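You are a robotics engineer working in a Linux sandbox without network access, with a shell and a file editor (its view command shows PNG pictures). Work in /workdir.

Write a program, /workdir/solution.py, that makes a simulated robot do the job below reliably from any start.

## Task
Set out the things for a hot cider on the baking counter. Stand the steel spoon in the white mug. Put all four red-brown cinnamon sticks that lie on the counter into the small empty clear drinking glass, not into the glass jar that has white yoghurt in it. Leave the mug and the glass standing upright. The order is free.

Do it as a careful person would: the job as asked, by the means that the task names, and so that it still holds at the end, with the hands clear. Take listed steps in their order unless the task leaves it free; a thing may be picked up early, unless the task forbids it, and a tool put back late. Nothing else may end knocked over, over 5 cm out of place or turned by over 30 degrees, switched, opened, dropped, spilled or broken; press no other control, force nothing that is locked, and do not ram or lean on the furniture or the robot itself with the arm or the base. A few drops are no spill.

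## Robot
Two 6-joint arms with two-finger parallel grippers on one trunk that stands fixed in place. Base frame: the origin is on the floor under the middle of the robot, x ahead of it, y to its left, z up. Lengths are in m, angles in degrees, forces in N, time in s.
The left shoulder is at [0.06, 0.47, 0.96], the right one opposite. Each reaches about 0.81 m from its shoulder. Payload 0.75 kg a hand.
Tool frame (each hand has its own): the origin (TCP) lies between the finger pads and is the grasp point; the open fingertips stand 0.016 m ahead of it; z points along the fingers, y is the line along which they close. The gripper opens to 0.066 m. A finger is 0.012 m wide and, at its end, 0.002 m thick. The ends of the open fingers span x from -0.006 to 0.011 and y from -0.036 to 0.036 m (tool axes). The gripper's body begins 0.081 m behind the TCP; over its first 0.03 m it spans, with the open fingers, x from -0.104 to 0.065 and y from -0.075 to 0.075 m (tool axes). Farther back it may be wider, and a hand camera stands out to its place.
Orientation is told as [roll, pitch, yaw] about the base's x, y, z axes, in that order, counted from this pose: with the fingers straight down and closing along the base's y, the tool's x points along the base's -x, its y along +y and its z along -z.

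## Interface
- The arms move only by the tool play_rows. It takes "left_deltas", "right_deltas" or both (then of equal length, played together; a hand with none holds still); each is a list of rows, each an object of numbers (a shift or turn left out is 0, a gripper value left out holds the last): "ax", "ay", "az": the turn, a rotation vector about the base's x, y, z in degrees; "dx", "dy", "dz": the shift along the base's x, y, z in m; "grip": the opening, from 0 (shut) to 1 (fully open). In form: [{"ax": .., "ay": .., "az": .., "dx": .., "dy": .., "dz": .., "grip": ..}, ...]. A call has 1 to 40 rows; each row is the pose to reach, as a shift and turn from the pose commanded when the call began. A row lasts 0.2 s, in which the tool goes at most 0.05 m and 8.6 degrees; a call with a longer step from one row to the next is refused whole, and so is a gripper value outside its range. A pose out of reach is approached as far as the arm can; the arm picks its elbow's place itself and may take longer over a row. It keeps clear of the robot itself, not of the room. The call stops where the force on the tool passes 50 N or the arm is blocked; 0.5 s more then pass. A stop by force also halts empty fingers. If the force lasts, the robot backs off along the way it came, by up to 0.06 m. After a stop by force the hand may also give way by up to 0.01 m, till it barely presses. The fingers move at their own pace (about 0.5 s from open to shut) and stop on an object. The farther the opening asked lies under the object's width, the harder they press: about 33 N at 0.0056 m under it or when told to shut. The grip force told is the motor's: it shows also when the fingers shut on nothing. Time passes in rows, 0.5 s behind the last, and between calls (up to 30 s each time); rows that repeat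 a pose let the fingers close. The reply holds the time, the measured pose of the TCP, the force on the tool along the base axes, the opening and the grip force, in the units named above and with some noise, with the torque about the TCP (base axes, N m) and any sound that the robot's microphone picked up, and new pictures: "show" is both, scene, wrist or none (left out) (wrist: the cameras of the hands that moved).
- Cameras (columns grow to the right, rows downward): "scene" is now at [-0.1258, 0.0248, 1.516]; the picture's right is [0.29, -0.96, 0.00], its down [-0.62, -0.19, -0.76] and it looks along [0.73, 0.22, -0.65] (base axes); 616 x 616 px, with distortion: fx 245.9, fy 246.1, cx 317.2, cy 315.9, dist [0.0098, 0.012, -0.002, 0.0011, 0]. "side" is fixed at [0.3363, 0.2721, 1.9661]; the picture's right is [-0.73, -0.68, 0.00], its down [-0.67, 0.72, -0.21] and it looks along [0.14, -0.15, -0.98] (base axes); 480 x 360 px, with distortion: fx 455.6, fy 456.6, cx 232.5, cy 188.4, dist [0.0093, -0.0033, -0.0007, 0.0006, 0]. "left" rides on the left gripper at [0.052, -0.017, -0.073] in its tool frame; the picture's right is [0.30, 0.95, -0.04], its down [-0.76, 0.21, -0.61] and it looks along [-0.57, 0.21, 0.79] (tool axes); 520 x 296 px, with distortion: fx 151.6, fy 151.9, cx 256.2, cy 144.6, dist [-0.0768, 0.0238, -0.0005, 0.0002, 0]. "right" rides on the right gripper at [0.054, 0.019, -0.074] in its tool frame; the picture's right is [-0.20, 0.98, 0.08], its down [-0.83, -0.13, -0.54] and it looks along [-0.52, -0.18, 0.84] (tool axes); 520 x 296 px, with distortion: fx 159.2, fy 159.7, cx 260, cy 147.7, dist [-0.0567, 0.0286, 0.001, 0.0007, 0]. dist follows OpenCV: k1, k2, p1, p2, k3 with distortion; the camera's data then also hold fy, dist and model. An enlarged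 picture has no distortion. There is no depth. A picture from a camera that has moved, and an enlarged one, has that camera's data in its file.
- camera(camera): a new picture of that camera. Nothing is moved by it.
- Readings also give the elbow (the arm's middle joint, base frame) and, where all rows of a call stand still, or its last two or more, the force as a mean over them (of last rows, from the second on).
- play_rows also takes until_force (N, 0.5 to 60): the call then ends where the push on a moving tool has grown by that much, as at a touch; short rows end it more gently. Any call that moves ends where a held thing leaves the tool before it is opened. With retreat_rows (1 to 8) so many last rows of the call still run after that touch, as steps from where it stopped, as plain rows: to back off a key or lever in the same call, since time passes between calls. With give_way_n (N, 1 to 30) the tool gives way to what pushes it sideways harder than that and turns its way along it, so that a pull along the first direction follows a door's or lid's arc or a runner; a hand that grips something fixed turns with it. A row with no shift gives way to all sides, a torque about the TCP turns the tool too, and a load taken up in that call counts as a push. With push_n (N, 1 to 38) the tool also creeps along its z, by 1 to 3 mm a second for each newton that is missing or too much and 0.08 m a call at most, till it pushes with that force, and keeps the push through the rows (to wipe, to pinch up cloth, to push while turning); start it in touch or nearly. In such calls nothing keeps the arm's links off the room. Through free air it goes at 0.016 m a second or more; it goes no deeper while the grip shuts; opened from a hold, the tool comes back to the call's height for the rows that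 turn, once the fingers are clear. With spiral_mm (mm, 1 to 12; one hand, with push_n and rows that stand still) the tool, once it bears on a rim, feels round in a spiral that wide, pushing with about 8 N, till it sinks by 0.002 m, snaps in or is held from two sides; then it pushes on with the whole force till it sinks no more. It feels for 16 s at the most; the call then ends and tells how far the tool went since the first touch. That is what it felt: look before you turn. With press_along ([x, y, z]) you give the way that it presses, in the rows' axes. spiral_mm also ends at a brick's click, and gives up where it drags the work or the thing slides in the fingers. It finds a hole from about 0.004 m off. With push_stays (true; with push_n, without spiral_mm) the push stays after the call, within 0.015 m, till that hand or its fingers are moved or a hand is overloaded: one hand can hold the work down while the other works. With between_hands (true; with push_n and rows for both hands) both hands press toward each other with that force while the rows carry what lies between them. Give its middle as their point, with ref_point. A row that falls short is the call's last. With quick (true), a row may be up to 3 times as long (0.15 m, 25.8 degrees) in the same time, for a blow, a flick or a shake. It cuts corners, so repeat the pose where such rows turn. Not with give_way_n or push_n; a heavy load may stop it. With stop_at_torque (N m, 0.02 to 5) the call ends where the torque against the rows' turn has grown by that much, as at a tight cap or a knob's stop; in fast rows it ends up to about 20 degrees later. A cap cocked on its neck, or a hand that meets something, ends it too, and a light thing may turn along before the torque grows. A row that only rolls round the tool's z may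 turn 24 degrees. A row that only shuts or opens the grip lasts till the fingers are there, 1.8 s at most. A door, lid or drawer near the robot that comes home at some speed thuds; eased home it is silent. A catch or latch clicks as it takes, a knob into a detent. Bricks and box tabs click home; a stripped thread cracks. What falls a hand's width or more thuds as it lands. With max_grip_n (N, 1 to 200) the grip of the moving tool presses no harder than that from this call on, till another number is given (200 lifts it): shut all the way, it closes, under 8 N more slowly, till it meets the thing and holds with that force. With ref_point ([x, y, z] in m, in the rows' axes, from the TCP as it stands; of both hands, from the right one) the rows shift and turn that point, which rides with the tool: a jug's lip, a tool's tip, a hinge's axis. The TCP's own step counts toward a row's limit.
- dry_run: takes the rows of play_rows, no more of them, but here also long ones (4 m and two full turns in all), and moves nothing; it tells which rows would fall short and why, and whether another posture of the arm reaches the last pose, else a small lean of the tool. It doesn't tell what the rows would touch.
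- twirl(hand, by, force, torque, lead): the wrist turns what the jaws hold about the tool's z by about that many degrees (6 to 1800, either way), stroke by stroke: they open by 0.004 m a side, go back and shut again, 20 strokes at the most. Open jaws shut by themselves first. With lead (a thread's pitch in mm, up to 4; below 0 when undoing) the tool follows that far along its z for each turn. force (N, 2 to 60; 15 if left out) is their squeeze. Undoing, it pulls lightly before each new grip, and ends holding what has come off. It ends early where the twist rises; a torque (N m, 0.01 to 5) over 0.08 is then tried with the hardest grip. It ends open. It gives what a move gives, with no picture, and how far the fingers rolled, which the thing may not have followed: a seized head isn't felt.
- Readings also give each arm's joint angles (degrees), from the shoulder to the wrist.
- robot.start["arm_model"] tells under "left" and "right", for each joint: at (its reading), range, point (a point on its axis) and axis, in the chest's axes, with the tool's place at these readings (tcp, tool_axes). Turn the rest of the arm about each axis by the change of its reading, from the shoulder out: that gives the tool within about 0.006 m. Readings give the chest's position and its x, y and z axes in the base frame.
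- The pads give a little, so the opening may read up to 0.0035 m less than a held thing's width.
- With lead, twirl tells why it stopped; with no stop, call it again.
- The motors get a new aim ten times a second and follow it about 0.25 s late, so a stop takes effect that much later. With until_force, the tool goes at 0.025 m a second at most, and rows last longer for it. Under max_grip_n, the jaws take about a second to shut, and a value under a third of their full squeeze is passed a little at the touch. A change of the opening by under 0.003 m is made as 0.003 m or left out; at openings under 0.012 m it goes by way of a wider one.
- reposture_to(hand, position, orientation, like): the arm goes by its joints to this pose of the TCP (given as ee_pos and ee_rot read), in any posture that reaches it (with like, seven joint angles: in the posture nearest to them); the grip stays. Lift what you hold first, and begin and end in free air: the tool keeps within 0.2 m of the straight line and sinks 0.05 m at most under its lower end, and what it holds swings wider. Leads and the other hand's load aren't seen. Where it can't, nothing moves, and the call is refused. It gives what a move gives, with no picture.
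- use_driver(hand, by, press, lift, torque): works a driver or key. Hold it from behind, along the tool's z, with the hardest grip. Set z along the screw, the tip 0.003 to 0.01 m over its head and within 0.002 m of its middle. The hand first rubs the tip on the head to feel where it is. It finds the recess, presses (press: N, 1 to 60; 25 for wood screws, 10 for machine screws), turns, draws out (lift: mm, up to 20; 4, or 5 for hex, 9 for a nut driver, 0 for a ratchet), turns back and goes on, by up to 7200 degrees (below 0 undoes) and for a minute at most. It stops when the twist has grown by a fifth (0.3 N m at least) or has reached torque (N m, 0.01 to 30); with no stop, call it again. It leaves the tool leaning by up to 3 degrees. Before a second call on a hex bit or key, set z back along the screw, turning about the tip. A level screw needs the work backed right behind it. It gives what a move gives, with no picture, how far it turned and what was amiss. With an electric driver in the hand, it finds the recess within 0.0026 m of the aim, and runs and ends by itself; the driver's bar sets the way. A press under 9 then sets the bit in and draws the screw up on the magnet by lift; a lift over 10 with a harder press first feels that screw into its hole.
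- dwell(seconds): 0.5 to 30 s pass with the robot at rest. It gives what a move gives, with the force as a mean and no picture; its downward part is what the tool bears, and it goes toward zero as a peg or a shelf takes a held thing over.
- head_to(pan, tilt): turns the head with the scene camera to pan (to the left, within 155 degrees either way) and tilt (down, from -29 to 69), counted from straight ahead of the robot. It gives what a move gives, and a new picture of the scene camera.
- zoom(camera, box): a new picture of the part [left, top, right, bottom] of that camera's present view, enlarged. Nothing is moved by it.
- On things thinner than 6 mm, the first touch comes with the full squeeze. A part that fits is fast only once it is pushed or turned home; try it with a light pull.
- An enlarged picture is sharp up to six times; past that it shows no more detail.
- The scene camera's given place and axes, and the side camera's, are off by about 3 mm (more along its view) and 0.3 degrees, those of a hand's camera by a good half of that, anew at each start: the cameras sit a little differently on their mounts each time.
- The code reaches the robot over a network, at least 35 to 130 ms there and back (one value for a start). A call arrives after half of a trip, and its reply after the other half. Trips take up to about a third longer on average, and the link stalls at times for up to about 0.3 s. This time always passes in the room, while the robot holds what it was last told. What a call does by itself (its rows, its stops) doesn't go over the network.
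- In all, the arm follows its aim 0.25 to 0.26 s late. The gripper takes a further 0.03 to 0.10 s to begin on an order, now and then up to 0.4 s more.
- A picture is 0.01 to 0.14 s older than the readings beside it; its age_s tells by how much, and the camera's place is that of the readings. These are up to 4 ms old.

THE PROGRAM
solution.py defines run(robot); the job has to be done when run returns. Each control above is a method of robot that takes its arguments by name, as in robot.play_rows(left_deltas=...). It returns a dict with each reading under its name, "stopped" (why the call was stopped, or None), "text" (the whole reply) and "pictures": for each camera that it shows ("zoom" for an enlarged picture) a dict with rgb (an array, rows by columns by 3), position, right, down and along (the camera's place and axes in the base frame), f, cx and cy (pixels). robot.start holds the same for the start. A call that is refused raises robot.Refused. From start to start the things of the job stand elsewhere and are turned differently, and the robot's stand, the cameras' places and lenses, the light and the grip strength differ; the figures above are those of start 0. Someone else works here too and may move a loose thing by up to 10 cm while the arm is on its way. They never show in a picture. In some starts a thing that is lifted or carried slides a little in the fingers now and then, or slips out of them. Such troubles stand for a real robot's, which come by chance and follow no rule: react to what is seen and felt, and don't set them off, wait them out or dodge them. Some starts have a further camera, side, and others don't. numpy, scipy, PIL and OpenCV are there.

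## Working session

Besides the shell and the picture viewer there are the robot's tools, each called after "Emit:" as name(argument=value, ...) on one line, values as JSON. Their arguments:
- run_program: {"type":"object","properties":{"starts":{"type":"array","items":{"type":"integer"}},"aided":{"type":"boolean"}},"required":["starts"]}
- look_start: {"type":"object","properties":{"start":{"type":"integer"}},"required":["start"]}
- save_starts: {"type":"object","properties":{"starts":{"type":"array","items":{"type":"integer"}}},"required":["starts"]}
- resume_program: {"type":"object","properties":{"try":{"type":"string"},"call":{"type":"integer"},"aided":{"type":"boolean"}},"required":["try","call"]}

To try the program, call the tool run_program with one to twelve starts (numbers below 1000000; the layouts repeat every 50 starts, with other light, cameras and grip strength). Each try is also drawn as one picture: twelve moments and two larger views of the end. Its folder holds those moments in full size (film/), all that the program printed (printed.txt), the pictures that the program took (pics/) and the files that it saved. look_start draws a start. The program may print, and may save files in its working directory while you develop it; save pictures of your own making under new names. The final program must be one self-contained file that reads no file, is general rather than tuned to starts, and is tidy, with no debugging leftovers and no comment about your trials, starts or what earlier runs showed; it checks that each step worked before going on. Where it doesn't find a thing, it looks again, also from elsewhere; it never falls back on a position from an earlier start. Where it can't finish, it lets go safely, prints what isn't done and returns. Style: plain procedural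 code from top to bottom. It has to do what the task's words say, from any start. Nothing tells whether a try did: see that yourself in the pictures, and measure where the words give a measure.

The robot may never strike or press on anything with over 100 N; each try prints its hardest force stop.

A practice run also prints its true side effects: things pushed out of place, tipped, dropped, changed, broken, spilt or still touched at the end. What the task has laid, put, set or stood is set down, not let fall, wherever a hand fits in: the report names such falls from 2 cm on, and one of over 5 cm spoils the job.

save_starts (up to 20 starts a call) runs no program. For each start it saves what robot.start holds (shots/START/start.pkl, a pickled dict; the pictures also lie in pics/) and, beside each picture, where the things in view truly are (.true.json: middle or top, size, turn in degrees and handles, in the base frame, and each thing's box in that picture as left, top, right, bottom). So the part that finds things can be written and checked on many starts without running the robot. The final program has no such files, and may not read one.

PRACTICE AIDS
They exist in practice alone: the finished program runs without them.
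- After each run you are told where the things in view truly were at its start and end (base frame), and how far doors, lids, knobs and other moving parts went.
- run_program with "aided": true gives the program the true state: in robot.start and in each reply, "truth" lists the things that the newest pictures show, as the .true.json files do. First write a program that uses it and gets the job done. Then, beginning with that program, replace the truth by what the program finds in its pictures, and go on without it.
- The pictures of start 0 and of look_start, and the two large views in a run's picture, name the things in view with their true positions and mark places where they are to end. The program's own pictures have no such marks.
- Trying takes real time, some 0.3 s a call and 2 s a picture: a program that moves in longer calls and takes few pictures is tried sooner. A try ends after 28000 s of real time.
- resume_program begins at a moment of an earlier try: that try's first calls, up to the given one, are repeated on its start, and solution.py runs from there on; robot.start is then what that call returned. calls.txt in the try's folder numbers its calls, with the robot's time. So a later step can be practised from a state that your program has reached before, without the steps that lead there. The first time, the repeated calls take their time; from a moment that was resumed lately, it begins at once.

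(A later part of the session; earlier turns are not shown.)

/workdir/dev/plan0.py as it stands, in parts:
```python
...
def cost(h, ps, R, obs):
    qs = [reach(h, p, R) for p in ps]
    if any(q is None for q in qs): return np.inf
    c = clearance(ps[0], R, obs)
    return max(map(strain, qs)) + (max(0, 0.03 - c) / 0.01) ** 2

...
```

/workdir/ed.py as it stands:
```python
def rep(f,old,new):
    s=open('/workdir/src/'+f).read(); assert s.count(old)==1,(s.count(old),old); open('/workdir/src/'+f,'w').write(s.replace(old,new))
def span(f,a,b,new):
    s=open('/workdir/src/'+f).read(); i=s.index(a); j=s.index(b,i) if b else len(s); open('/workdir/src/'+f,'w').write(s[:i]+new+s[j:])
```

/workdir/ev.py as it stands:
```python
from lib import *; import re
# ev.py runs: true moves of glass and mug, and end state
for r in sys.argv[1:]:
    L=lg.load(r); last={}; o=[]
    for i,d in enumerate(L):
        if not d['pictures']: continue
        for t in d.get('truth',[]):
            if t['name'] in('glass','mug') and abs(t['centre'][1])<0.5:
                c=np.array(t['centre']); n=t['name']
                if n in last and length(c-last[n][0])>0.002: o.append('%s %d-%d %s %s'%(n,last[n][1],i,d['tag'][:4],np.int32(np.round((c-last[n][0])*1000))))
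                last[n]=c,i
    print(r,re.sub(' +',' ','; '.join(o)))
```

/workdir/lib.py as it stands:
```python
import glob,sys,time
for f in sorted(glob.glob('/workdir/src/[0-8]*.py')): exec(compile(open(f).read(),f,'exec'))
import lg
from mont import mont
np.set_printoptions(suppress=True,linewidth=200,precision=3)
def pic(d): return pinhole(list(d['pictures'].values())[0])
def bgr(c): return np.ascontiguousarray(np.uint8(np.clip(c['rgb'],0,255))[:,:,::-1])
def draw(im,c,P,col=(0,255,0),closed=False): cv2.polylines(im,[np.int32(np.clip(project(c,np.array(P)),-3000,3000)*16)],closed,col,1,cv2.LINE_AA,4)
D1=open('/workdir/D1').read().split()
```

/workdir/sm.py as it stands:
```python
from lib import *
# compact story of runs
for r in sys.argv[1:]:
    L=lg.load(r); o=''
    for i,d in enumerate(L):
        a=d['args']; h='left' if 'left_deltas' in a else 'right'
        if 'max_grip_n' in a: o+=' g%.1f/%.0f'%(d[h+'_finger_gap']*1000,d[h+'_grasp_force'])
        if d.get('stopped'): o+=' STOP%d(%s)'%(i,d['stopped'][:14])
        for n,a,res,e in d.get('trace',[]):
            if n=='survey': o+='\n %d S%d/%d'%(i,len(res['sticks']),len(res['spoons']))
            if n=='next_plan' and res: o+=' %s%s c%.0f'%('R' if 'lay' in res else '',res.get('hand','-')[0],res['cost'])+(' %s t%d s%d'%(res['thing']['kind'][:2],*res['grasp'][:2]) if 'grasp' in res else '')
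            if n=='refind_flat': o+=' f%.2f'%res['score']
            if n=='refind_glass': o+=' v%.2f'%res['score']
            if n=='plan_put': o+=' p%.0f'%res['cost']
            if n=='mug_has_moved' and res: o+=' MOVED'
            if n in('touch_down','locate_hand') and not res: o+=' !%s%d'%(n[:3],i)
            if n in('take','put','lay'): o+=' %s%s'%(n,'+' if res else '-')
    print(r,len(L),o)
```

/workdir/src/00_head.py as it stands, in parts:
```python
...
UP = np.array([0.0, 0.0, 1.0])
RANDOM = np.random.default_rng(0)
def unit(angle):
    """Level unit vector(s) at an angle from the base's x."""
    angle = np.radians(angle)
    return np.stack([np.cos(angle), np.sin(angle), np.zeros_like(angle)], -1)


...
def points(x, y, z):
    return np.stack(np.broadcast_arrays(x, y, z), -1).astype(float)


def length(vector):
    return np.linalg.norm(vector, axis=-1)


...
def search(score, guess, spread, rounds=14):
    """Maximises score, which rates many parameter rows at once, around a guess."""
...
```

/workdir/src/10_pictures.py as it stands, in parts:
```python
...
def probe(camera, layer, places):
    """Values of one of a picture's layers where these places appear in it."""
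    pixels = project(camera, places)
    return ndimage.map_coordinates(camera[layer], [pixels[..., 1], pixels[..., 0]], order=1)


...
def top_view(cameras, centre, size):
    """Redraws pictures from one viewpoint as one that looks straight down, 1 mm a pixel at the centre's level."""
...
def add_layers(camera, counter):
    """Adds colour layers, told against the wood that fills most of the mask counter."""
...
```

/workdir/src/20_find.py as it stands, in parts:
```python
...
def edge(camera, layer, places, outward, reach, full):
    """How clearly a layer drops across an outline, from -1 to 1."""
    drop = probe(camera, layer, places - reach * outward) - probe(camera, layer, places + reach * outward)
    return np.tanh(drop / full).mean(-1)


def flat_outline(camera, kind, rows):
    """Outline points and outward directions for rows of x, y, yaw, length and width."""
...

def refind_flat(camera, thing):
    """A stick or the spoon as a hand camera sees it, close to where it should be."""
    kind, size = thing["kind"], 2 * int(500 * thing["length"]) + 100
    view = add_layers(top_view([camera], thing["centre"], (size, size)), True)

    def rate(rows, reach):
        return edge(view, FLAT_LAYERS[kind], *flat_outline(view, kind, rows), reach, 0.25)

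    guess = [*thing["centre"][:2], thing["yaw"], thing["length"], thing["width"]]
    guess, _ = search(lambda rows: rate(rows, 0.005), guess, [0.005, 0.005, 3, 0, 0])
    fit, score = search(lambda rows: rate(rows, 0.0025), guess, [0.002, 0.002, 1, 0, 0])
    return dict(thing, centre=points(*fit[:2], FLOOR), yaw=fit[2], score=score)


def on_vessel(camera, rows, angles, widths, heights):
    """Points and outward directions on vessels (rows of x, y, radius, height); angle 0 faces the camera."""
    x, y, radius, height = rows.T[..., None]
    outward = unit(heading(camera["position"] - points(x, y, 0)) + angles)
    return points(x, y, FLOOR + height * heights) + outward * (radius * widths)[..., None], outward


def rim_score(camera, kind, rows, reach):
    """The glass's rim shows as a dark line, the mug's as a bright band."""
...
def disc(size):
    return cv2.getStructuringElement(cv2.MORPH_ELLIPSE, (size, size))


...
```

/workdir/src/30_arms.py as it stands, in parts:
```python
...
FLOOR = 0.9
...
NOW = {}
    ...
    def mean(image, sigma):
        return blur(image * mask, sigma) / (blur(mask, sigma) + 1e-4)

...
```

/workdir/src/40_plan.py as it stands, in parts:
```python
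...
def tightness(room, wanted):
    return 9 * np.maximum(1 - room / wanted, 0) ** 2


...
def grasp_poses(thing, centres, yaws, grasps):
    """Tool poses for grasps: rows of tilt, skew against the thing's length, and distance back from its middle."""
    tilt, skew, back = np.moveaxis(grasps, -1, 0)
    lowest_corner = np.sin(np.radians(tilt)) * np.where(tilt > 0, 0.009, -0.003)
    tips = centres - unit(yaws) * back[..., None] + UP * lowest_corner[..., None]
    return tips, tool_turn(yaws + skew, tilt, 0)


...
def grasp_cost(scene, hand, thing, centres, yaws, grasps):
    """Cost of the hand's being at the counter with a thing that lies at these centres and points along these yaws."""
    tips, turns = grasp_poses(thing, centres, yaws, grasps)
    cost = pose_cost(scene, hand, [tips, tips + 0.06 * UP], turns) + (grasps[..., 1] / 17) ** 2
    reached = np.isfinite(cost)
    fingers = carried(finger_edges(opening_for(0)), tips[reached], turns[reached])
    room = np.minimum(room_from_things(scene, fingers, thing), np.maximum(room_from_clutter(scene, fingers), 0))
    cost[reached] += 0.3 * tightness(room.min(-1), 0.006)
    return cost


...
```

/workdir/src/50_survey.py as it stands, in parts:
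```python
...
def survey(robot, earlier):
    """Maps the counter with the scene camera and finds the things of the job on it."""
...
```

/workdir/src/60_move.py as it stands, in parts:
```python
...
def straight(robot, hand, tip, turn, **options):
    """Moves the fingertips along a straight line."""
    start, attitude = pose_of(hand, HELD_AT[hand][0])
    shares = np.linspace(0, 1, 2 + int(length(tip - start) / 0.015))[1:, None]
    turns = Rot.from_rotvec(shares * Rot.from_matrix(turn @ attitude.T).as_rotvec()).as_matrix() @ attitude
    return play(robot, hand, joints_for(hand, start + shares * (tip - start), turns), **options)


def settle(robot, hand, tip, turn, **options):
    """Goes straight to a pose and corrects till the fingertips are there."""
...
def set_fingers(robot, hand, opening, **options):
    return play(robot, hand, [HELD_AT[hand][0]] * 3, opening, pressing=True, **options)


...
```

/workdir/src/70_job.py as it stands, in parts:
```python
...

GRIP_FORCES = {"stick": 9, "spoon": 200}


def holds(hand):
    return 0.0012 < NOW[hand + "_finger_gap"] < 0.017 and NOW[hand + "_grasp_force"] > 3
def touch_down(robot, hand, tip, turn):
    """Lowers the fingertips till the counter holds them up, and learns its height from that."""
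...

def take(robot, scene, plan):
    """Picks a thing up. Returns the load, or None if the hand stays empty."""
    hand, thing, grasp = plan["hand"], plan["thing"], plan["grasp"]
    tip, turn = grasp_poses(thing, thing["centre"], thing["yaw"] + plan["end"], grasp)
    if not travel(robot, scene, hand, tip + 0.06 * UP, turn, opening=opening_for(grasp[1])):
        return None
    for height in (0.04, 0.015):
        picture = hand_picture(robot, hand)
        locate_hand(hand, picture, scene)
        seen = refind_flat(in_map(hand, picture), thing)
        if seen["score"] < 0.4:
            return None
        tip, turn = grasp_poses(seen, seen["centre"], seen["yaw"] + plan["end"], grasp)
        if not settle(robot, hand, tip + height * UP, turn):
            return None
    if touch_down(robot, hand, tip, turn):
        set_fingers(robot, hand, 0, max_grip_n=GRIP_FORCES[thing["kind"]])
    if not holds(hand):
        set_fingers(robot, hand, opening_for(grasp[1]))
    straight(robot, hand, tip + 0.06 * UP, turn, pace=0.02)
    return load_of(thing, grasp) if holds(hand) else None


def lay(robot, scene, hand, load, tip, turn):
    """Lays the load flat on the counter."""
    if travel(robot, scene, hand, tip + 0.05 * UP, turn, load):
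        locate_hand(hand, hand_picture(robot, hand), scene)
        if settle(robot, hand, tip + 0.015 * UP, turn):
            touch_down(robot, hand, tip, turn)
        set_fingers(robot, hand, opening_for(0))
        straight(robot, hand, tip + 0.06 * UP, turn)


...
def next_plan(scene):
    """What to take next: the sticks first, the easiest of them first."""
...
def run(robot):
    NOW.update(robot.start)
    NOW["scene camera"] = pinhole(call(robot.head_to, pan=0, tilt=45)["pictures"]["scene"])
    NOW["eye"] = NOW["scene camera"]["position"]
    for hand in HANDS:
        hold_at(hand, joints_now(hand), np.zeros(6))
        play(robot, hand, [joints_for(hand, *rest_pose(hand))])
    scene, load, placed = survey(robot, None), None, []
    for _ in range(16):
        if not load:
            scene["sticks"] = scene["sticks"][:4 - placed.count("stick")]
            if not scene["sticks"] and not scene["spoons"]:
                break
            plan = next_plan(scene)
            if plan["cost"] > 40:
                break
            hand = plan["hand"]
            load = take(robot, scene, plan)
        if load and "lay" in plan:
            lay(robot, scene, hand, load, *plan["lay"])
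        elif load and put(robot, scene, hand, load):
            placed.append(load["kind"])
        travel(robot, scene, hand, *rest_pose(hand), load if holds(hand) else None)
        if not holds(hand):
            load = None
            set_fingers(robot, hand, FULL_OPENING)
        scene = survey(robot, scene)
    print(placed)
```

View /workdir/v/a.png

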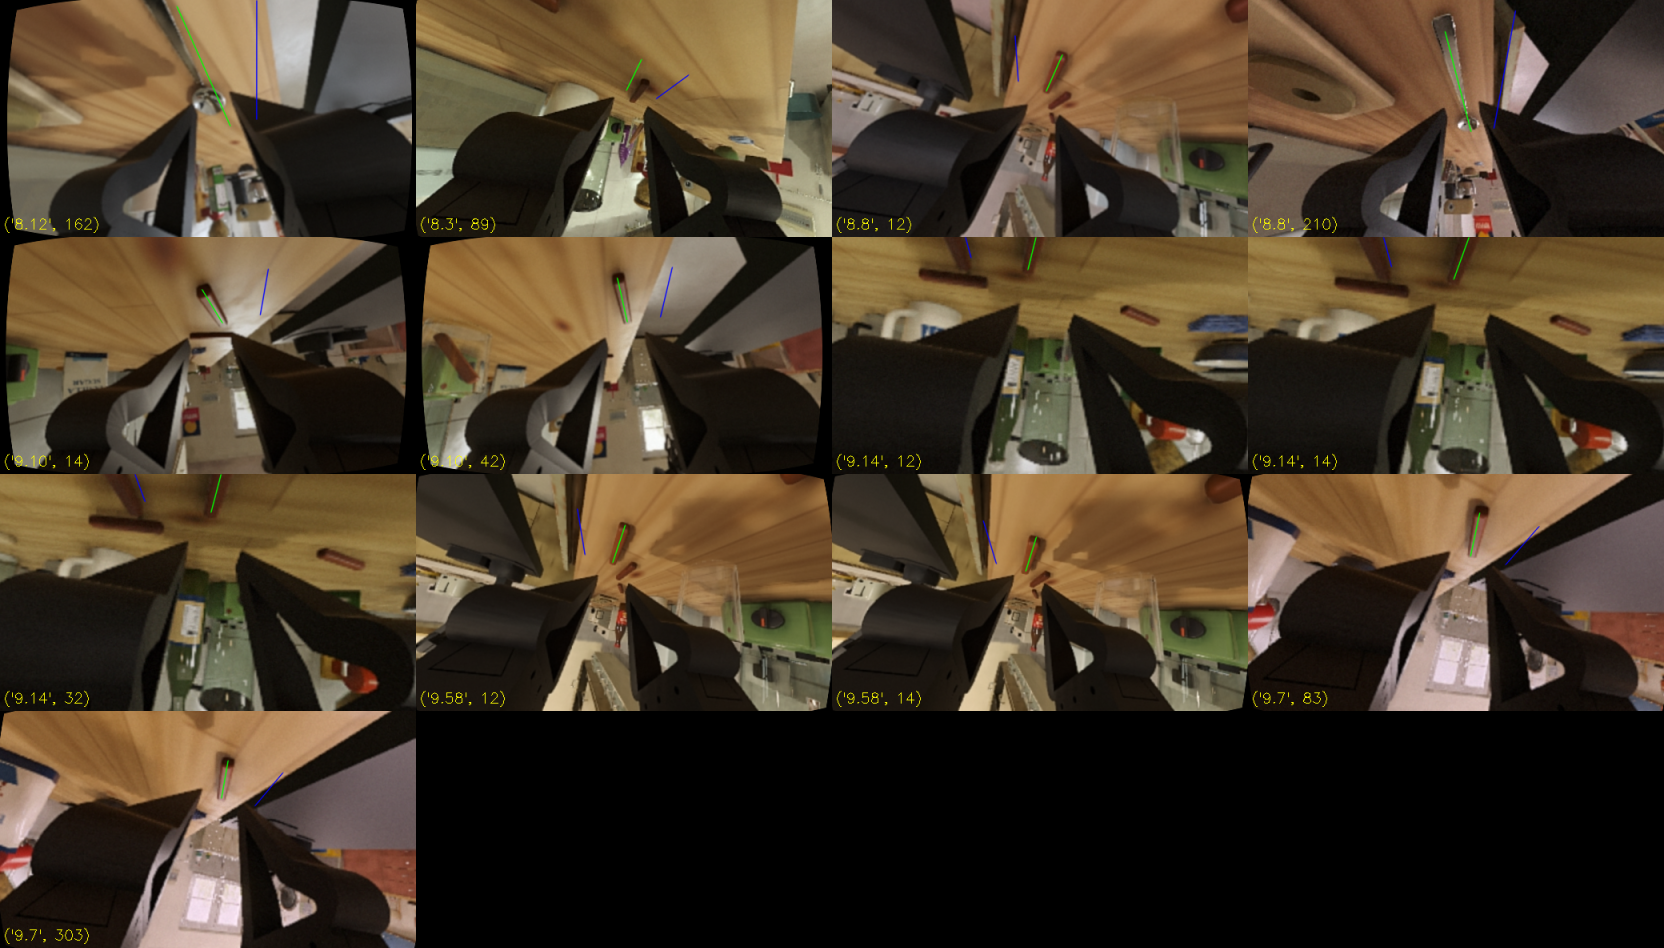

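```bash
cd /workdir; cat > e1.py <<'E'
from ed import *
span('20_find.py','def refind_flat','def on_vessel','''def refind_flat(camera, thing):
    """A stick or the spoon as a hand camera sees it, or None if it isn't close to where it should be."""
    kind, size = thing["kind"], 2 * int(500 * thing["length"]) + 100
    view = add_layers(top_view([camera], thing["centre"], (size, size)), True)
    view["thing"] = 0.7 * view["red"] - 0.3 * view["light"] if kind == "stick" else view["pale"]
    view["seen"] = cv2.erode(np.float32(view["rgb"].max(-1) > 0), disc(9))
    expected = np.array([*thing["centre"][:2], thing["yaw"], thing["length"], thing["width"]])

    def rate(rows, reach):
        places, outward = flat_outline(view, kind, rows)
        seen, shift = probe(view, "seen", places), points(*(rows - expected).T[:2], 0)
        clear = edge(view, "thing", places, outward * seen[..., None], reach, 0.25) / np.maximum(seen.mean(-1), 0.6)
        return clear - (shift @ unit(thing["yaw"]) / 0.025) ** 2 - (length(shift) / 0.03) ** 2

    guess, _ = search(lambda rows: rate(rows, 0.005), expected, [0.004, 0.004, 2, 0, 0])
    fit, score = search(lambda rows: rate(rows, 0.0025), guess, [0.002, 0.002, 1, 0, 0])
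    if score < 0.35 or abs(fit[2] - thing["yaw"]) > 8:
        return None
    return dict(thing, centre=points(*fit[:2], FLOOR), yaw=fit[2], score=score)


''')
span('70_job.py','''        if seen["score"] < 0.4:''','''        tip, turn = grasp_poses(seen''','''        if not seen and not thing["misses"]:
            return None
        seen = seen or thing  # The scene camera has found it at this place twice.
''')
rep('70_job.py','''    if touch_down(robot, hand, tip, turn):
        set_fingers(robot, hand, 0, max_grip_n=GRIP_FORCES[thing["kind"]])
''','''    if touch_down(robot, hand, tip, turn):
        pinch(robot, hand, thing["kind"], tip, turn)
''')
rep('70_job.py','''def take(''','''def pinch(robot, hand, kind, tip, turn):
    """Shuts the fingers: hard on the spoon, gently on a brittle stick, for which they must not drag on the counter."""
    if kind == "spoon":
        set_fingers(robot, hand, 0, max_grip_n=200)
        return
    for height in (0, 0.0015, 0.003):
        straight(robot, hand, tip + height * UP, turn, pressing=True)
        set_fingers(robot, hand, 0, max_grip_n=10)
        if NOW[hand + "_finger_gap"] < 0.013:
            return


def take(''')
rep('70_job.py','''GRIP_FORCES = {"stick": 9, "spoon": 200}


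''','')
rep('70_job.py','''        if settle(robot, hand, tip + 0.015 * UP, turn):
            touch_down(robot, hand, tip, turn)
''','''        if settle(robot, hand, tip + 0.015 * UP, turn) and touch_down(robot, hand, tip, turn):
            straight(robot, hand, tip, turn, pressing=True)
''')
rep('70_job.py','''            plan = next_plan(scene)
''','''            for thing in scene["sticks"] + scene["spoons"]:
                thing["misses"] = sum(length(thing["centre"] - place) < 0.006 for place in tried)
            plan = next_plan(scene)
''')
rep('70_job.py','''            hand = plan["hand"]
''','''            hand = plan["hand"]
            tried.append(plan["thing"]["centre"])
''')
rep('70_job.py','scene, load, placed = survey(robot, None), None, []','scene, load, placed, tried = survey(robot, None), None, [], []')
rep('40_plan.py','''    cost[reached] += 0.3 * tightness(room.min(-1), 0.006)
    return cost
''','''    cost[reached] += 0.3 * tightness(room.min(-1), 0.006)
    return cost + 4 * thing["misses"] * RANDOM.random(cost.shape)  # After a miss, another grasp gets its chance.
''')
E
python3 e1.py && ./mk.sh; sed -i "s/if n=='refind_flat': o+=' f%.2f'%res\['score'\]/if n=='refind_flat': o+=' f%.2f'%res['score'] if res else ' f-'/" sm.py; cat > t21.py <<'E'
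from t20 import *
o=[]
for c in C:
    f=refind_flat(c[2],c[3])
    if not f: print(c[:2],None); continue
    e=f['centre']-c[3]['centre']; o.append([f['score'],e@unit(f['yaw'])*1e3,e@unit(f['yaw']+90)*1e3])
o=np.array(o); print(np.sort(o[:,0])[:6],np.percentile(abs(o[:,1:]),[50,90,100],axis=0))
E
python3 t21.py
```

```text
1155 solution.py
('8.12', 162) None
('8.3', 89) None
[0.471 0.526 0.541 0.598 0.604 0.614] [[0.712 0.443]
 [1.814 1.642]
 [5.038 3.523]]
```

Emit:
run_program(starts=[1,7,10,11,17,19,58], aided=true)

```text
start 1: the program ran to its end; ended at 304 s after 188 calls; force stops 0; side effects: none; picture: runs/010_start1/film.png
truly, at the start (base frame, m): spoon middle [0.372, -0.096, 0.913], turned 88.0 degrees; mug middle [0.518, 0.188, 0.959], turned 29.0 degrees; cinnamon stick middle [0.407, 0.118, 0.915], turned -121.0 degrees; glass middle [0.542, 0.048, 0.958], turned 18.0 degrees; cinnamon stick middle [0.325, 0.204, 0.915], turned 8.0 degrees; cinnamon stick middle [0.35, 0.297, 0.915], turned -23.0 degrees; cinnamon stick middle [0.368, 0.061, 0.915], turned -46.0 degrees; fruit dryer dial middle [0.617, -0.429, 1.112], turned to 0.0 degrees (shut 0.0, open 90.0); apple ring middle [0.504, -0.317, 0.926], turned 74.0 degrees; fruit dryer door middle [0.63, -0.524, 0.998], turned to 0.0 degrees (shut 0.0, open 110.0); pastry brush middle [0.321, 0.476, 0.915], turned -73.0 degrees; apple ring middle [0.523, -0.248, 0.926], turned 74.0 degrees; apple board middle [0.523, -0.248, 0.916], turned -106.0 degrees; blender dial middle [0.594, 0.267, 0.949], turned to 0.0 degrees (shut 0.0, open 70.0); yoghurt maker dial middle [0.619, 0.013, 1.082], turned to 0.0 degrees (shut 0.0, open 90.0); blender lid middle [0.688, 0.271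, 1.198], turned -84.0 degrees
truly, at the end (base frame, m): spoon middle [0.522, 0.178, 0.99], turned 169.0 degrees; mug middle [0.518, 0.187, 0.959], turned 29.0 degrees; cinnamon stick middle [0.562, 0.024, 0.956], turned 95.0 degrees; glass middle [0.573, 0.031, 0.958], turned 16.0 degrees; cinnamon stick middle [0.586, 0.043, 0.956], turned -66.0 degrees; cinnamon stick middle [0.573, 0.032, 0.952], turned -68.0 degrees; cinnamon stick middle [0.592, 0.028, 0.956], turned -114.0 degrees; pastry brush middle [0.321, 0.476, 0.915], turned -73.0 degrees; oil dish middle [0.447, 0.507, 0.929], turned 142.0 degrees; fruit dryer dial middle [0.617, -0.429, 1.112], turned to 0.0 degrees (shut 0.0, open 90.0); flour bowl middle [0.403, 0.667, 0.935], turned 74.0 degrees; apple ring middle [0.504, -0.317, 0.926], turned 74.0 degrees; linseed bag middle [0.59, 0.401, 0.989], turned -66.0 degrees; fruit dryer door middle [0.63, -0.524, 0.998], turned to 0.0 degrees (shut 0.0, open 110.0)
truly, parts that move: fruit dryer dial turns from 0 (shut) to 90 (open) degrees: 0 at the start, 0 to 0 on the way, 0 at the end; fruit dryer door turns from 0 (shut) to 110 (open) degrees: 0 at the start, 0 to 0 on the way, 0 at the end; blender dial turns from 0 (shut) to 70 (open) degrees: 0 at the start, 0 to 0 on the way, 0 at the end; yoghurt maker dial turns from 0 (shut) to 90 (open) degrees: 0 at the start, 0 to 0 on the way, 0 at the end; top pan drawer slides from 0 (shut) to 418 (open) mm: 0 at the start, 0 to 0 on the way, 0 at the end; blender whisk turns from 0 (shut) to 360 (open) degrees: -0 at the start, -0 to -0 on the way, -0 at the end; yoghurt maker door turns from 0 (shut) to 110 (open) degrees: 0 at the start, 0 to 0 on the way, 0 at the end
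['stick', 'stick', 'stick', 'stick', 'spoon']

start 7: the program ran to its end; ended at 313 s after 204 calls; force stops 0; side effects: none; picture: runs/010_start7/film.png
truly, at the start (base frame, m): spoon middle [0.303, -0.072, 0.897], turned 82.0 degrees; mug middle [0.497, -0.025, 0.944], turned 116.0 degrees; cinnamon stick middle [0.387, 0.01, 0.898], turned 21.0 degrees; glass middle [0.522, 0.132, 0.94], turned 4.0 degrees; cinnamon stick middle [0.4, 0.099, 0.898], turned 168.0 degrees; cinnamon stick middle [0.316, 0.195, 0.898], turned -72.0 degrees; cinnamon stick middle [0.405, -0.072, 0.898], turned 80.0 degrees; fruit dryer dial middle [0.562, -0.493, 1.096], turned to 0.0 degrees (shut 0.0, open 90.0); apple ring middle [0.381, -0.348, 0.91], turned 52.0 degrees; apple ring middle [0.426, -0.29, 0.91], turned 52.0 degrees; fruit dryer door middle [0.567, -0.589, 0.981], turned to 0.0 degrees (shut 0.0, open 110.0); apple board middle [0.426, -0.29, 0.899], turned -128.0 degrees; pastry brush middle [0.34, 0.423, 0.898], turned -104.0 degrees; blender dial middle [0.594, 0.202, 0.933], turned to 0.0 degrees (shut 0.0, open 70.0); blender lid middle [0.688, 0.199, 1.181], turned -89.0 degrees; apple ring middle [0.47, -0.232, 0.91], turned 52.0 degrees
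truly, at the end (base frame, m): spoon middle [0.528, -0.05, 0.982], turned 166.0 degrees; mug middle [0.497, -0.025, 0.944], turned 116.0 degrees; cinnamon stick middle [0.51, 0.125, 0.939], turned -40.0 degrees; glass middle [0.522, 0.132, 0.94], turned 4.0 degrees; cinnamon stick middle [0.531, 0.144, 0.939], turned -10.0 degrees; cinnamon stick middle [0.532, 0.131, 0.938], turned -9.0 degrees; cinnamon stick middle [0.522, 0.12, 0.939], turned 170.0 degrees; fruit dryer dial middle [0.562, -0.493, 1.096], turned to 0.0 degrees (shut 0.0, open 90.0); pastry brush middle [0.34, 0.423, 0.898], turned -104.0 degrees; apple ring middle [0.381, -0.348, 0.91], turned 52.0 degrees; apple ring middle [0.426, -0.29, 0.91], turned 52.0 degrees; oil dish middle [0.503, 0.469, 0.911], turned 33.0 degrees; apple board middle [0.426, -0.29, 0.899], turned -128.0 degrees; fruit dryer door middle [0.567, -0.589, 0.981], turned to 0.0 degrees (shut 0.0, open 110.0); flour bowl middle [0.499, 0.607, 0.918], turned 65.0 degrees; apple ring middle [0.47, -0.232, 0.91], turned 52.0 degrees
truly, parts that move: fruit dryer dial turns from 0 (shut) to 90 (open) degrees: 0 at the start, 0 to 0 on the way, 0 at the end; fruit dryer door turns from 0 (shut) to 110 (open) degrees: 0 at the start, 0 to 0 on the way, 0 at the end; blender dial turns from 0 (shut) to 70 (open) degrees: 0 at the start, 0 to 0 on the way, 0 at the end; yoghurt maker dial turns from 0 (shut) to 90 (open) degrees: 0 at the start, 0 to 0 on the way, 0 at the end; top pan drawer slides from 0 (shut) to 418 (open) mm: 0 at the start, 0 to 0 on the way, 0 at the end; yoghurt maker door turns from 0 (shut) to 110 (open) degrees: 0 at the start, 0 to 0 on the way, 0 at the end; blender whisk turns from 0 (shut) to 360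 (open) degrees: -0 at the start, -0 to -0 on the way, -0 at the end
['stick', 'stick', 'stick', 'stick', 'spoon']

start 10: the program ran to its end; ended at 288 s after 186 calls; force stops 0; side effects: none; picture: runs/010_start10/film.png
truly, at the start (base frame, m): spoon middle [0.412, -0.315, 0.902], turned 78.0 degrees; mug middle [0.605, -0.249, 0.945], turned 103.0 degrees; cinnamon stick middle [0.424, -0.122, 0.903], turned 96.0 degrees; glass middle [0.643, -0.098, 0.941], turned 106.0 degrees; cinnamon stick middle [0.488, -0.013, 0.903], turned -75.0 degrees; cinnamon stick middle [0.495, 0.074, 0.903], turned 162.0 degrees; cinnamon stick middle [0.498, -0.284, 0.903], turned 3.0 degrees; apple ring middle [0.499, -0.389, 0.913], turned 108.0 degrees; flour bowl middle [0.625, 0.448, 0.924], turned 64.0 degrees; peaches tin middle [0.424, -0.535, 0.953], turned 173.0 degrees; rice bowl middle [0.631, 0.573, 0.929], turned 78.0 degrees; pastry brush middle [0.554, 0.269, 0.903], turned -106.0 degrees; yoghurt maker dial middle [0.702, -0.256, 1.071], turned to 0.0 degrees (shut 0.0, open 90.0); apple ring middle [0.521, -0.455, 0.913], turned 108.0 degrees; apple board middle [0.521, -0.455, 0.904], turned -72.0 degrees
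truly, at the end (base frame, m): spoon middle [0.627, -0.268, 0.975], turned 178.0 degrees; mug middle [0.606, -0.249, 0.945], turned 102.0 degrees; cinnamon stick middle [0.642, -0.116, 0.944], turned 120.0 degrees; glass middle [0.643, -0.098, 0.941], turned 106.0 degrees; cinnamon stick middle [0.636, -0.094, 0.943], turned 143.0 degrees; cinnamon stick middle [0.656, -0.087, 0.944], turned 82.0 degrees; cinnamon stick middle [0.645, -0.102, 0.943], turned -37.0 degrees; peaches tin middle [0.424, -0.535, 0.953], turned 173.0 degrees; apple ring middle [0.499, -0.389, 0.913], turned 108.0 degrees; apple ring middle [0.521, -0.455, 0.913], turned 108.0 degrees; apple board middle [0.521, -0.455, 0.904], turned -72.0 degrees; fruit dryer dial middle [0.604, -0.688, 1.101], turned to 0.0 degrees (shut 0.0, open 90.0); apple ring middle [0.543, -0.521, 0.913], turned 108.0 degrees
truly, parts that move: yoghurt maker dial turns from 0 (shut) to 90 (open) degrees: 0 at the start, 0 to 0 on the way, 0 at the end; blender dial turns from 0 (shut) to 70 (open) degrees: 0 at the start, 0 to 0 on the way, 0 at the end; top pan drawer slides from 0 (shut) to 418 (open) mm: 0 at the start, 0 to 0 on the way, 0 at the end; blender whisk turns from 0 (shut) to 360 (open) degrees: -0 at the start, -0 to -0 on the way, -0 at the end; yoghurt maker door turns from 0 (shut) to 110 (open) degrees: 0 at the start, 0 to 0 on the way, 0 at the end; fruit dryer dial turns from 0 (shut) to 90 (open) degrees: 0 at the start, 0 to 0 on the way, 0 at the end
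['stick', 'stick', 'stick', 'stick', 'spoon']

start 11: the program ran to its end; ended at 328 s after 208 calls; force stops 0; side effects: none; picture: runs/010_start11/film.png
truly, at the start (base frame, m): spoon middle [0.367, -0.167, 0.912], turned 95.0 degrees; mug middle [0.551, -0.197, 0.961], turned 166.0 degrees; cinnamon stick middle [0.371, 0.006, 0.913], turned 136.0 degrees; glass middle [0.549, 0.11, 0.954], turned 33.0 degrees; cinnamon stick middle [0.41, 0.091, 0.913], turned -128.0 degrees; cinnamon stick middle [0.403, 0.178, 0.913], turned 30.0 degrees; cinnamon stick middle [0.462, -0.194, 0.913], turned 106.0 degrees; pastry brush middle [0.358, 0.352, 0.913], turned -80.0 degrees; flour bowl middle [0.475, 0.419, 0.933], turned 38.0 degrees; apple ring middle [0.474, -0.481, 0.923], turned 94.0 degrees; apple ring middle [0.469, -0.404, 0.923], turned 94.0 degrees; apple board middle [0.469, -0.404, 0.914], turned -86.0 degrees; apple ring middle [0.464, -0.326, 0.923], turned 94.0 degrees; rice bowl middle [0.546, 0.587, 0.938], turned 92.0 degrees; fruit dryer dial middle [0.639, -0.607, 1.111], turned to 0.0 degrees (shut 0.0, open 90.0); sea salt box middle [0.604, -0.356, 0.983], turned 30.0 degrees
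truly, at the end (base frame, m): spoon middle [0.586, -0.201, 0.989], turned -179.0 degrees; mug middle [0.552, -0.197, 0.961], turned 166.0 degrees; cinnamon stick middle [0.551, 0.094, 0.951], turned -160.0 degrees; glass middle [0.55, 0.11, 0.954], turned 33.0 degrees; cinnamon stick middle [0.556, 0.104, 0.951], turned -104.0 degrees; cinnamon stick middle [0.542, 0.11, 0.949], turned -73.0 degrees; cinnamon stick middle [0.554, 0.125, 0.951], turned 150.0 degrees; pastry brush middle [0.358, 0.352, 0.913], turned -80.0 degrees; flour bowl middle [0.475, 0.419, 0.933], turned 38.0 degrees; apple ring middle [0.474, -0.481, 0.923], turned 94.0 degrees; apple ring middle [0.469, -0.404, 0.923], turned 94.0 degrees; apple board middle [0.469, -0.404, 0.914], turned -86.0 degrees; apple ring middle [0.464, -0.326, 0.923], turned 94.0 degrees; rice bowl middle [0.546, 0.587, 0.938], turned 92.0 degrees; fruit dryer dial middle [0.639, -0.607, 1.111], turned to 0.0 degrees (shut 0.0, open 90.0); sea salt box middle [0.604, -0.356, 0.983], turned 30.0 degrees
truly, parts that move: fruit dryer dial turns from 0 (shut) to 90 (open) degrees: 0 at the start, 0 to 0 on the way, 0 at the end; blender dial turns from 0 (shut) to 70 (open) degrees: 0 at the start, 0 to 0 on the way, 0 at the end; blender whisk turns from 0 (shut) to 360 (open) degrees: -0 at the start, -0 to -0 on the way, -0 at the end; top pan drawer slides from 0 (shut) to 418 (open) mm: 36.1 at the start, 36.1 to 36.1 on the way, 36.1 at the end; yoghurt maker dial turns from 0 (shut) to 90 (open) degrees: 0 at the start, 0 to 0 on the way, 0 at the end; grain mill crank turns from 0 (shut) to 360 (open) degrees: -15.3 at the start, -15.7 to -15.3 on the way, -15.7 at the end; yoghurt maker door turns from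 0 (shut) to 110 (open) degrees: 0 at the start, 0 to 0 on the way, 0 at the end
['stick', 'stick', 'stick', 'stick', 'spoon']

start 17: the program ran to its end; ended at 367 s after 235 calls; force stops 0; side effects: none; picture: runs/010_start17/film.png
truly, at the start (base frame, m): spoon middle [0.399, -0.181, 0.91], turned -97.0 degrees; mug middle [0.622, -0.084, 0.954], turned 67.0 degrees; cinnamon stick middle [0.439, -0.02, 0.911], turned 70.0 degrees; glass middle [0.559, 0.093, 0.954], turned 118.0 degrees; cinnamon stick middle [0.429, 0.109, 0.911], turned -137.0 degrees; cinnamon stick middle [0.393, 0.125, 0.911], turned 62.0 degrees; cinnamon stick middle [0.506, -0.04, 0.911], turned 57.0 degrees; apple ring middle [0.505, -0.2, 0.922], turned 96.0 degrees; apple ring middle [0.513, -0.271, 0.922], turned 96.0 degrees; apple board middle [0.513, -0.271, 0.912], turned -84.0 degrees; pale ale bottle middle [0.61, 0.278, 1.021], turned -145.0 degrees; apple ring middle [0.52, -0.343, 0.922], turned 96.0 degrees; yoghurt maker dial middle [0.674, -0.083, 1.079], turned to 0.0 degrees (shut 0.0, open 90.0); pastry brush middle [0.426, 0.426, 0.912], turned -74.0 degrees
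truly, at the end (base frame, m): spoon middle [0.625, -0.079, 0.988], turned -108.0 degrees; mug middle [0.622, -0.082, 0.954], turned 67.0 degrees; cinnamon stick middle [0.571, 0.096, 0.949], turned 141.0 degrees; glass middle [0.559, 0.091, 0.954], turned 118.0 degrees; cinnamon stick middle [0.57, 0.077, 0.949], turned 140.0 degrees; cinnamon stick middle [0.555, 0.096, 0.947], turned 127.0 degrees; cinnamon stick middle [0.545, 0.088, 0.949], turned -69.0 degrees; pastry brush middle [0.426, 0.426, 0.912], turned -74.0 degrees; flour bowl middle [0.528, 0.575, 0.931], turned 92.0 degrees; apple ring middle [0.52, -0.343, 0.922], turned 96.0 degrees; fruit dryer dial middle [0.658, -0.525, 1.109], turned to 0.0 degrees (shut 0.0, open 90.0); oil dish middle [0.559, 0.383, 0.925], turned 74.0 degrees; apple ring middle [0.513, -0.271, 0.922], turned 96.0 degrees
truly, parts that move: yoghurt maker dial turns from 0 (shut) to 90 (open) degrees: 0 at the start, 0 to 0 on the way, 0 at the end; fruit dryer dial turns from 0 (shut) to 90 (open) degrees: 0 at the start, 0 to 0 on the way, 0 at the end; blender dial turns from 0 (shut) to 70 (open) degrees: 0 at the start, 0 to 0 on the way, 0 at the end; top pan drawer slides from 0 (shut) to 418 (open) mm: 0 at the start, 0 to 0 on the way, 0 at the end; blender whisk turns from 0 (shut) to 360 (open) degrees: -0 at the start, -0 to -0 on the way, -0 at the end; yoghurt maker door turns from 0 (shut) to 110 (open) degrees: 0 at the start, 0 to 0 on the way, 0 at the end
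['stick', 'stick', 'stick', 'stick', 'spoon']

start 19: the program ran to its end; ended at 283 s after 190 calls; force stops 0; side effects: none; picture: runs/010_start19/film.png
truly, at the start (base frame, m): spoon middle [0.313, -0.214, 0.905], turned -104.0 degrees; mug middle [0.486, -0.111, 0.953], turned -88.0 degrees; cinnamon stick middle [0.359, 0.069, 0.906], turned -129.0 degrees; glass middle [0.531, 0.083, 0.95], turned -86.0 degrees; cinnamon stick middle [0.47, 0.142, 0.906], turned -155.0 degrees; cinnamon stick middle [0.335, 0.265, 0.906], turned -173.0 degrees; cinnamon stick middle [0.436, 0.011, 0.906], turned -83.0 degrees; fruit dryer dial middle [0.522, -0.562, 1.104], turned to 0.0 degrees (shut 0.0, open 90.0); apple ring middle [0.39, -0.446, 0.918], turned 63.0 degrees; apple ring middle [0.424, -0.378, 0.918], turned 63.0 degrees; apple board middle [0.424, -0.378, 0.908], turned -117.0 degrees; apple ring middle [0.459, -0.31, 0.918], turned 63.0 degrees; fruit dryer door middle [0.517, -0.657, 0.99], turned to 0.0 degrees (shut 0.0, open 110.0); starter jar middle [0.592, -0.369, 0.941], turned -81.0 degrees; oil dish middle [0.495, 0.302, 0.918], turned 119.0 degrees; top dryer tray middle [0.643, -0.663, 1.028], slid to 0.0 (shut 0.0, open 0.16)
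truly, at the end (base frame, m): spoon middle [0.505, -0.083, 0.987], turned -162.0 degrees; mug middle [0.487, -0.111, 0.953], turned -88.0 degrees; cinnamon stick middle [0.523, 0.082, 0.943], turned -171.0 degrees; glass middle [0.53, 0.083, 0.95], turned -86.0 degrees; cinnamon stick middle [0.546, 0.083, 0.944], turned -38.0 degrees; cinnamon stick middle [0.533, 0.069, 0.944], turned -61.0 degrees; cinnamon stick middle [0.529, 0.093, 0.944], turned 65.0 degrees; fruit dryer dial middle [0.522, -0.562, 1.104], turned to 0.0 degrees (shut 0.0, open 90.0); apple ring middle [0.39, -0.446, 0.918], turned 63.0 degrees; pastry brush middle [0.386, 0.428, 0.906], turned -102.0 degrees; apple ring middle [0.424, -0.378, 0.918], turned 63.0 degrees; apple board middle [0.424, -0.378, 0.908], turned -117.0 degrees; fruit dryer door middle [0.517, -0.657, 0.99], turned to 0.0 degrees (shut 0.0, open 110.0); apple ring middle [0.459, -0.31, 0.918], turned 63.0 degrees; oil dish middle [0.495, 0.302, 0.918], turned 119.0 degrees; nutmeg middle [0.625, -0.631, 1.424], turned -91.0 degrees
truly, parts that move: fruit dryer dial turns from 0 (shut) to 90 (open) degrees: 0 at the start, 0 to 0 on the way, 0 at the end; fruit dryer door turns from 0 (shut) to 110 (open) degrees: 0 at the start, 0 to 0 on the way, 0 at the end; top dryer tray slides from 0 (shut) to 160 (open) mm: 0 at the start, 0 to 0 on the way, 0 at the end; blender dial turns from 0 (shut) to 70 (open) degrees: 0 at the start, 0 to 0 on the way, 0 at the end; yoghurt maker dial turns from 0 (shut) to 90 (open) degrees: 0 at the start, 0 to 0 on the way, 0 at the end; top pan drawer slides from 0 (shut) to 418 (open) mm: 0 at the start, 0 to 0 on the way, 0 at the end; yoghurt maker door turns from 0 (shut)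 to 110 (open) degrees: 0 at the start, 0 to 0 on the way, 0 at the end; blender whisk turns from 0 (shut) to 360 (open) degrees: -0 at the start, -0 to -0 on the way, -0 at the end
['stick', 'stick', 'stick', 'stick', 'spoon']

start 58: the program ran to its end; ended at 333 s after 223 calls; force stops 0; side effects: none; picture: runs/010_start58/film.png
truly, at the start (base frame, m): spoon middle [0.385, -0.148, 0.91], turned 92.0 degrees; mug middle [0.597, 0.005, 0.957], turned -60.0 degrees; cinnamon stick middle [0.408, 0.105, 0.912], turned -80.0 degrees; glass middle [0.485, 0.199, 0.951], turned 154.0 degrees; cinnamon stick middle [0.39, 0.303, 0.912], turned 99.0 degrees; cinnamon stick middle [0.363, 0.154, 0.912], turned 109.0 degrees; cinnamon stick middle [0.463, 0.005, 0.912], turned 128.0 degrees; apple ring middle [0.528, -0.366, 0.922], turned 96.0 degrees; fruit dryer dial middle [0.656, -0.468, 1.109], turned to 0.0 degrees (shut 0.0, open 90.0); apple ring middle [0.52, -0.289, 0.922], turned 96.0 degrees; apple board middle [0.52, -0.289, 0.912], turned -84.0 degrees; soap pump middle [0.602, 0.33, 1.053], slid to -0.0 (shut 0.0, open 0.013); pastry brush middle [0.348, 0.482, 0.912], turned -78.0 degrees; oil dish middle [0.506, 0.401, 0.925], turned 69.0 degrees; apple ring middle [0.513, -0.212, 0.922], turned 96.0 degrees; fruit dryer door middle [0.669, -0.563, 0.995], turned to 0.0 degrees (shut 0.0, open 110.0)
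truly, at the end (base frame, m): spoon middle [0.58, 0.007, 0.985], turned 62.0 degrees; mug middle [0.597, 0.005, 0.957], turned -60.0 degrees; cinnamon stick middle [0.48, 0.204, 0.971], turned 166.0 degrees; glass middle [0.478, 0.204, 0.951], turned 157.0 degrees; cinnamon stick middle [0.48, 0.204, 0.948], turned -164.0 degrees; cinnamon stick middle [0.476, 0.189, 0.952], turned -152.0 degrees; cinnamon stick middle [0.492, 0.194, 0.953], turned -76.0 degrees; pastry brush middle [0.348, 0.482, 0.912], turned -78.0 degrees; flour bowl middle [0.43, 0.588, 0.932], turned 62.0 degrees; oil dish middle [0.506, 0.401, 0.925], turned 69.0 degrees; soap pump middle [0.602, 0.33, 1.053], slid to -0.0 (shut 0.0, open 0.013); fruit dryer dial middle [0.656, -0.468, 1.109], turned to 0.0 degrees (shut 0.0, open 90.0); apple ring middle [0.528, -0.366, 0.922], turned 96.0 degrees; apple ring middle [0.52, -0.289, 0.922], turned 96.0 degrees
truly, parts that move: fruit dryer dial turns from 0 (shut) to 90 (open) degrees: 0 at the start, 0 to 0 on the way, 0 at the end; soap pump slides from 0 (shut) to 13 (open) mm: -0 at the start, -0 to -0 on the way, -0 at the end; fruit dryer door turns from 0 (shut) to 110 (open) degrees: 0 at the start, 0 to 0 on the way, 0 at the end; blender dial turns from 0 (shut) to 70 (open) degrees: 0 at the start, 0 to 0 on the way, 0 at the end; top pan drawer slides from 0 (shut) to 418 (open) mm: 63.9 at the start, 63.9 to 63.9 on the way, 63.9 at the end; blender whisk turns from 0 (shut) to 360 (open) degrees: -0 at the start, -0 to -0 on the way, -0 at the end; yoghurt maker dial turns from 0 (shut) to 90 (open) degrees: 0 at the start, 0 to 0 on the way, 0 at the end; yoghurt maker door turns from 0 (shut) to 110 (open) degrees: 0 at the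 start, 0 to 0 on the way, 0 at the end
['stick', 'stick', 'stick', 'stick', 'spoon']
```

```bash
cd /workdir; R="10.1 10.7 10.10 10.11 10.17 10.19 10.58"; python3 sm.py $R; python3 ev.py $R
```

```text
10.1 189 
 10 S4/1 l c3 st t45 s0 f0.72 f0.71 g10.2/12 take+ p3 v0.64 put+
 41 S3/1 l c3 st t45 s12 f0.82 f0.81 g10.2/10 take+ p3 v0.64 put+
 73 S2/1 l c4 st t45 s12 f0.82 f0.78 g10.2/12 take+ p3 v0.64 put+
 104 S1/1 l c4 st t45 s-12 f0.59 f0.59 g10.2/13 take+ p3 v0.67 put+
 136 S0/1 Rr c0 sp t0 s0 f0.74 f0.78 g8.1/24 take+ lay-
 161 S0/1 l c0 sp t25 s0 f0.88 f0.86 g9.6/24 take+ p-0 put+
 188 S0/0
10.7 205 
 10 S4/1 l c2 st t45 s12 f- take-
 21 S4/1 l c3 st t38 s0 f0.89 f0.85 g10.3/13 take+ p2 v0.68 put+
 57 S3/1 l c4 st t38 s-12 f0.69 f0.63 g10.3/15 take+ p2 v0.69 put+
 88 S2/1 l c5 st t38 s-12 f0.88 f0.85 g10.0/15 take+ p2 v0.62 put+
 120 S1/1 Rr c3 st t30 s0 f0.80 f0.82 g10.3/13 take+ lay-
 146 S1/1 l c2 st t45 s0 f0.90 f0.79 g10.3/12 take+ p2 v0.71 put+
 176 S0/1 r c0 sp t25 s0 f0.82 f0.74 g9.7/33 take+ p-0 put+
 204 S0/0
10.10 187 
 10 S4/1 r c2 st t45 s-12 f0.60 f0.56 g10.3/11 take+ p2 v0.72 put+
 40 S3/1 r c2 st t38 s0 f0.47 f0.38 g9.4/12 take+ p2 v0.69 put+
 71 S2/1 r c4 st t30 s0 f0.87 f0.85 g9.8/14 take+ p2 v0.57 put+
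 101 S1/1 Rl c2 st t30 s0 f0.93 f0.92 g10.1/12 take+ lay-
 127 S1/1 r c2 st t45 s0 f0.67 f0.65 g10.1/11 take+ p2 v0.66 put+
 158 S0/1 r c2 sp t25 s-10 f0.77 f0.71 g9.1/33 take+ p-0 put+
 186 S0/0
10.11 209 
 10 S3/1 l c3 st t45 s0 f0.77 f0.77 g8.9/15 take+ p2 v0.55 put+
 44 S3/1 l c3 st t45 s12 f0.85 f0.83 g8.6/15 take+ p3 v0.48 put+
 77 S2/1 l c3 st t45 s-12 f0.78 f0.74 g8.9/14 take+ p2 v0.52 put+
 110 S2/1 l c18 st t45 s12 f- take-
 121 S1/1 Rr c7 st t45 s15 f0.68 f0.66 g8.7/15 take+ lay-
 148 S1/1 l c2 st t45 s0 f0.72 f0.67 g8.6/16 take+ p2 v0.45 put+
 181 S1/1 r c2 sp t15 s-10 f0.77 f0.78 g10.1/29 take+ p1 put+
 208 S0/0
10.17 236 
 10 S4/1 l c3 st t45 s0 f0.78 f0.76 g9.2/15 take+ p3 v0.63 put+
 42 S3/1 l c3 st t45 s0 f0.76 f0.76 g9.2/18 take+ p3 v0.64 put+
 74 S2/1 Rr c3 st t30 s0 f0.85 f0.85 g9.2/15 take+ lay-
 99 S2/1 l c3 st t45 s0 f0.82 f0.81 g8.9/17 take+ p3 v0.63 put+
 129 S1/1 Rr c7 st t30 s-15 f0.76 f0.78 g9.2/17 take+ lay-
 155 S1/1 l c4 st t45 s0 f0.71 f0.66 g9.2/16 take+ p4 v0.64 put-
 183 S0/1 p4 v0.62 put+
 206 S0/1 r c1 sp t15 s0 f0.75 f0.79 g9.7/33 take+ p0 put+
 235 S0/0
10.19 191 
 10 S4/1 l c3 st t45 s0 f0.82 f0.82 !tou19 take-
 30 S4/1 l c4 st t45 s-12 f0.73 f0.75 g9.2/11 take+ p3 v0.75 put+
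 63 S3/1 l c4 st t45 s0 f0.78 f0.78 g8.8/19 take+ p4 v0.74 put+
 95 S2/1 l c4 st t45 s0 f0.83 f0.83 g8.8/16 take+ p4 v0.73 put+
 130 S1/1 l c4 st t45 s12 f0.88 f0.88 g8.8/16 take+ p3 v0.67 put+
 161 S0/1 r c1 sp t15 s0 f0.73 f0.76 g10.1/33 take+ p0 put+
 190 S0/0
10.58 224 
 10 S4/1 l c1 st t45 s0 f0.79 f0.77 g10.4/13 take+ p1 v0.68 put+
 42 S3/1 l c2 st t38 s0 f0.86 f0.84 g10.4/14 take+ p2 v0.66 put+
 73 S2/1 Rl c1 st t0 s0 f0.78 f0.79 g10.7/9 take+ lay-
 99 S2/1 l c1 st t45 s0 f0.74 f0.71 g10.6/10 take+ p1 v0.65 put+
 133 S1/1 Rl c1 st t0 s0 f0.79 f0.79 g10.7/9 take+ lay-
 160 S1/1 l c2 st t45 s0 f0.73 f0.66 g10.5/10 take+ p2 v0.69 put+
 193 S0/1 r c1 sp t25 s0 f0.75 f0.74 g9.8/33 take+ p1 put+
 223 S0/0
10.1 glass 118-123 put/ [ 30 -18 1]
10.7 
10.10 
10.11 
10.17 glass 188-193 put/ [ 0 -2 0]; mug 223-226 put/ [0 2 0]
10.19 
10.58 glass 174-180 put/ [-6 5 0]
```

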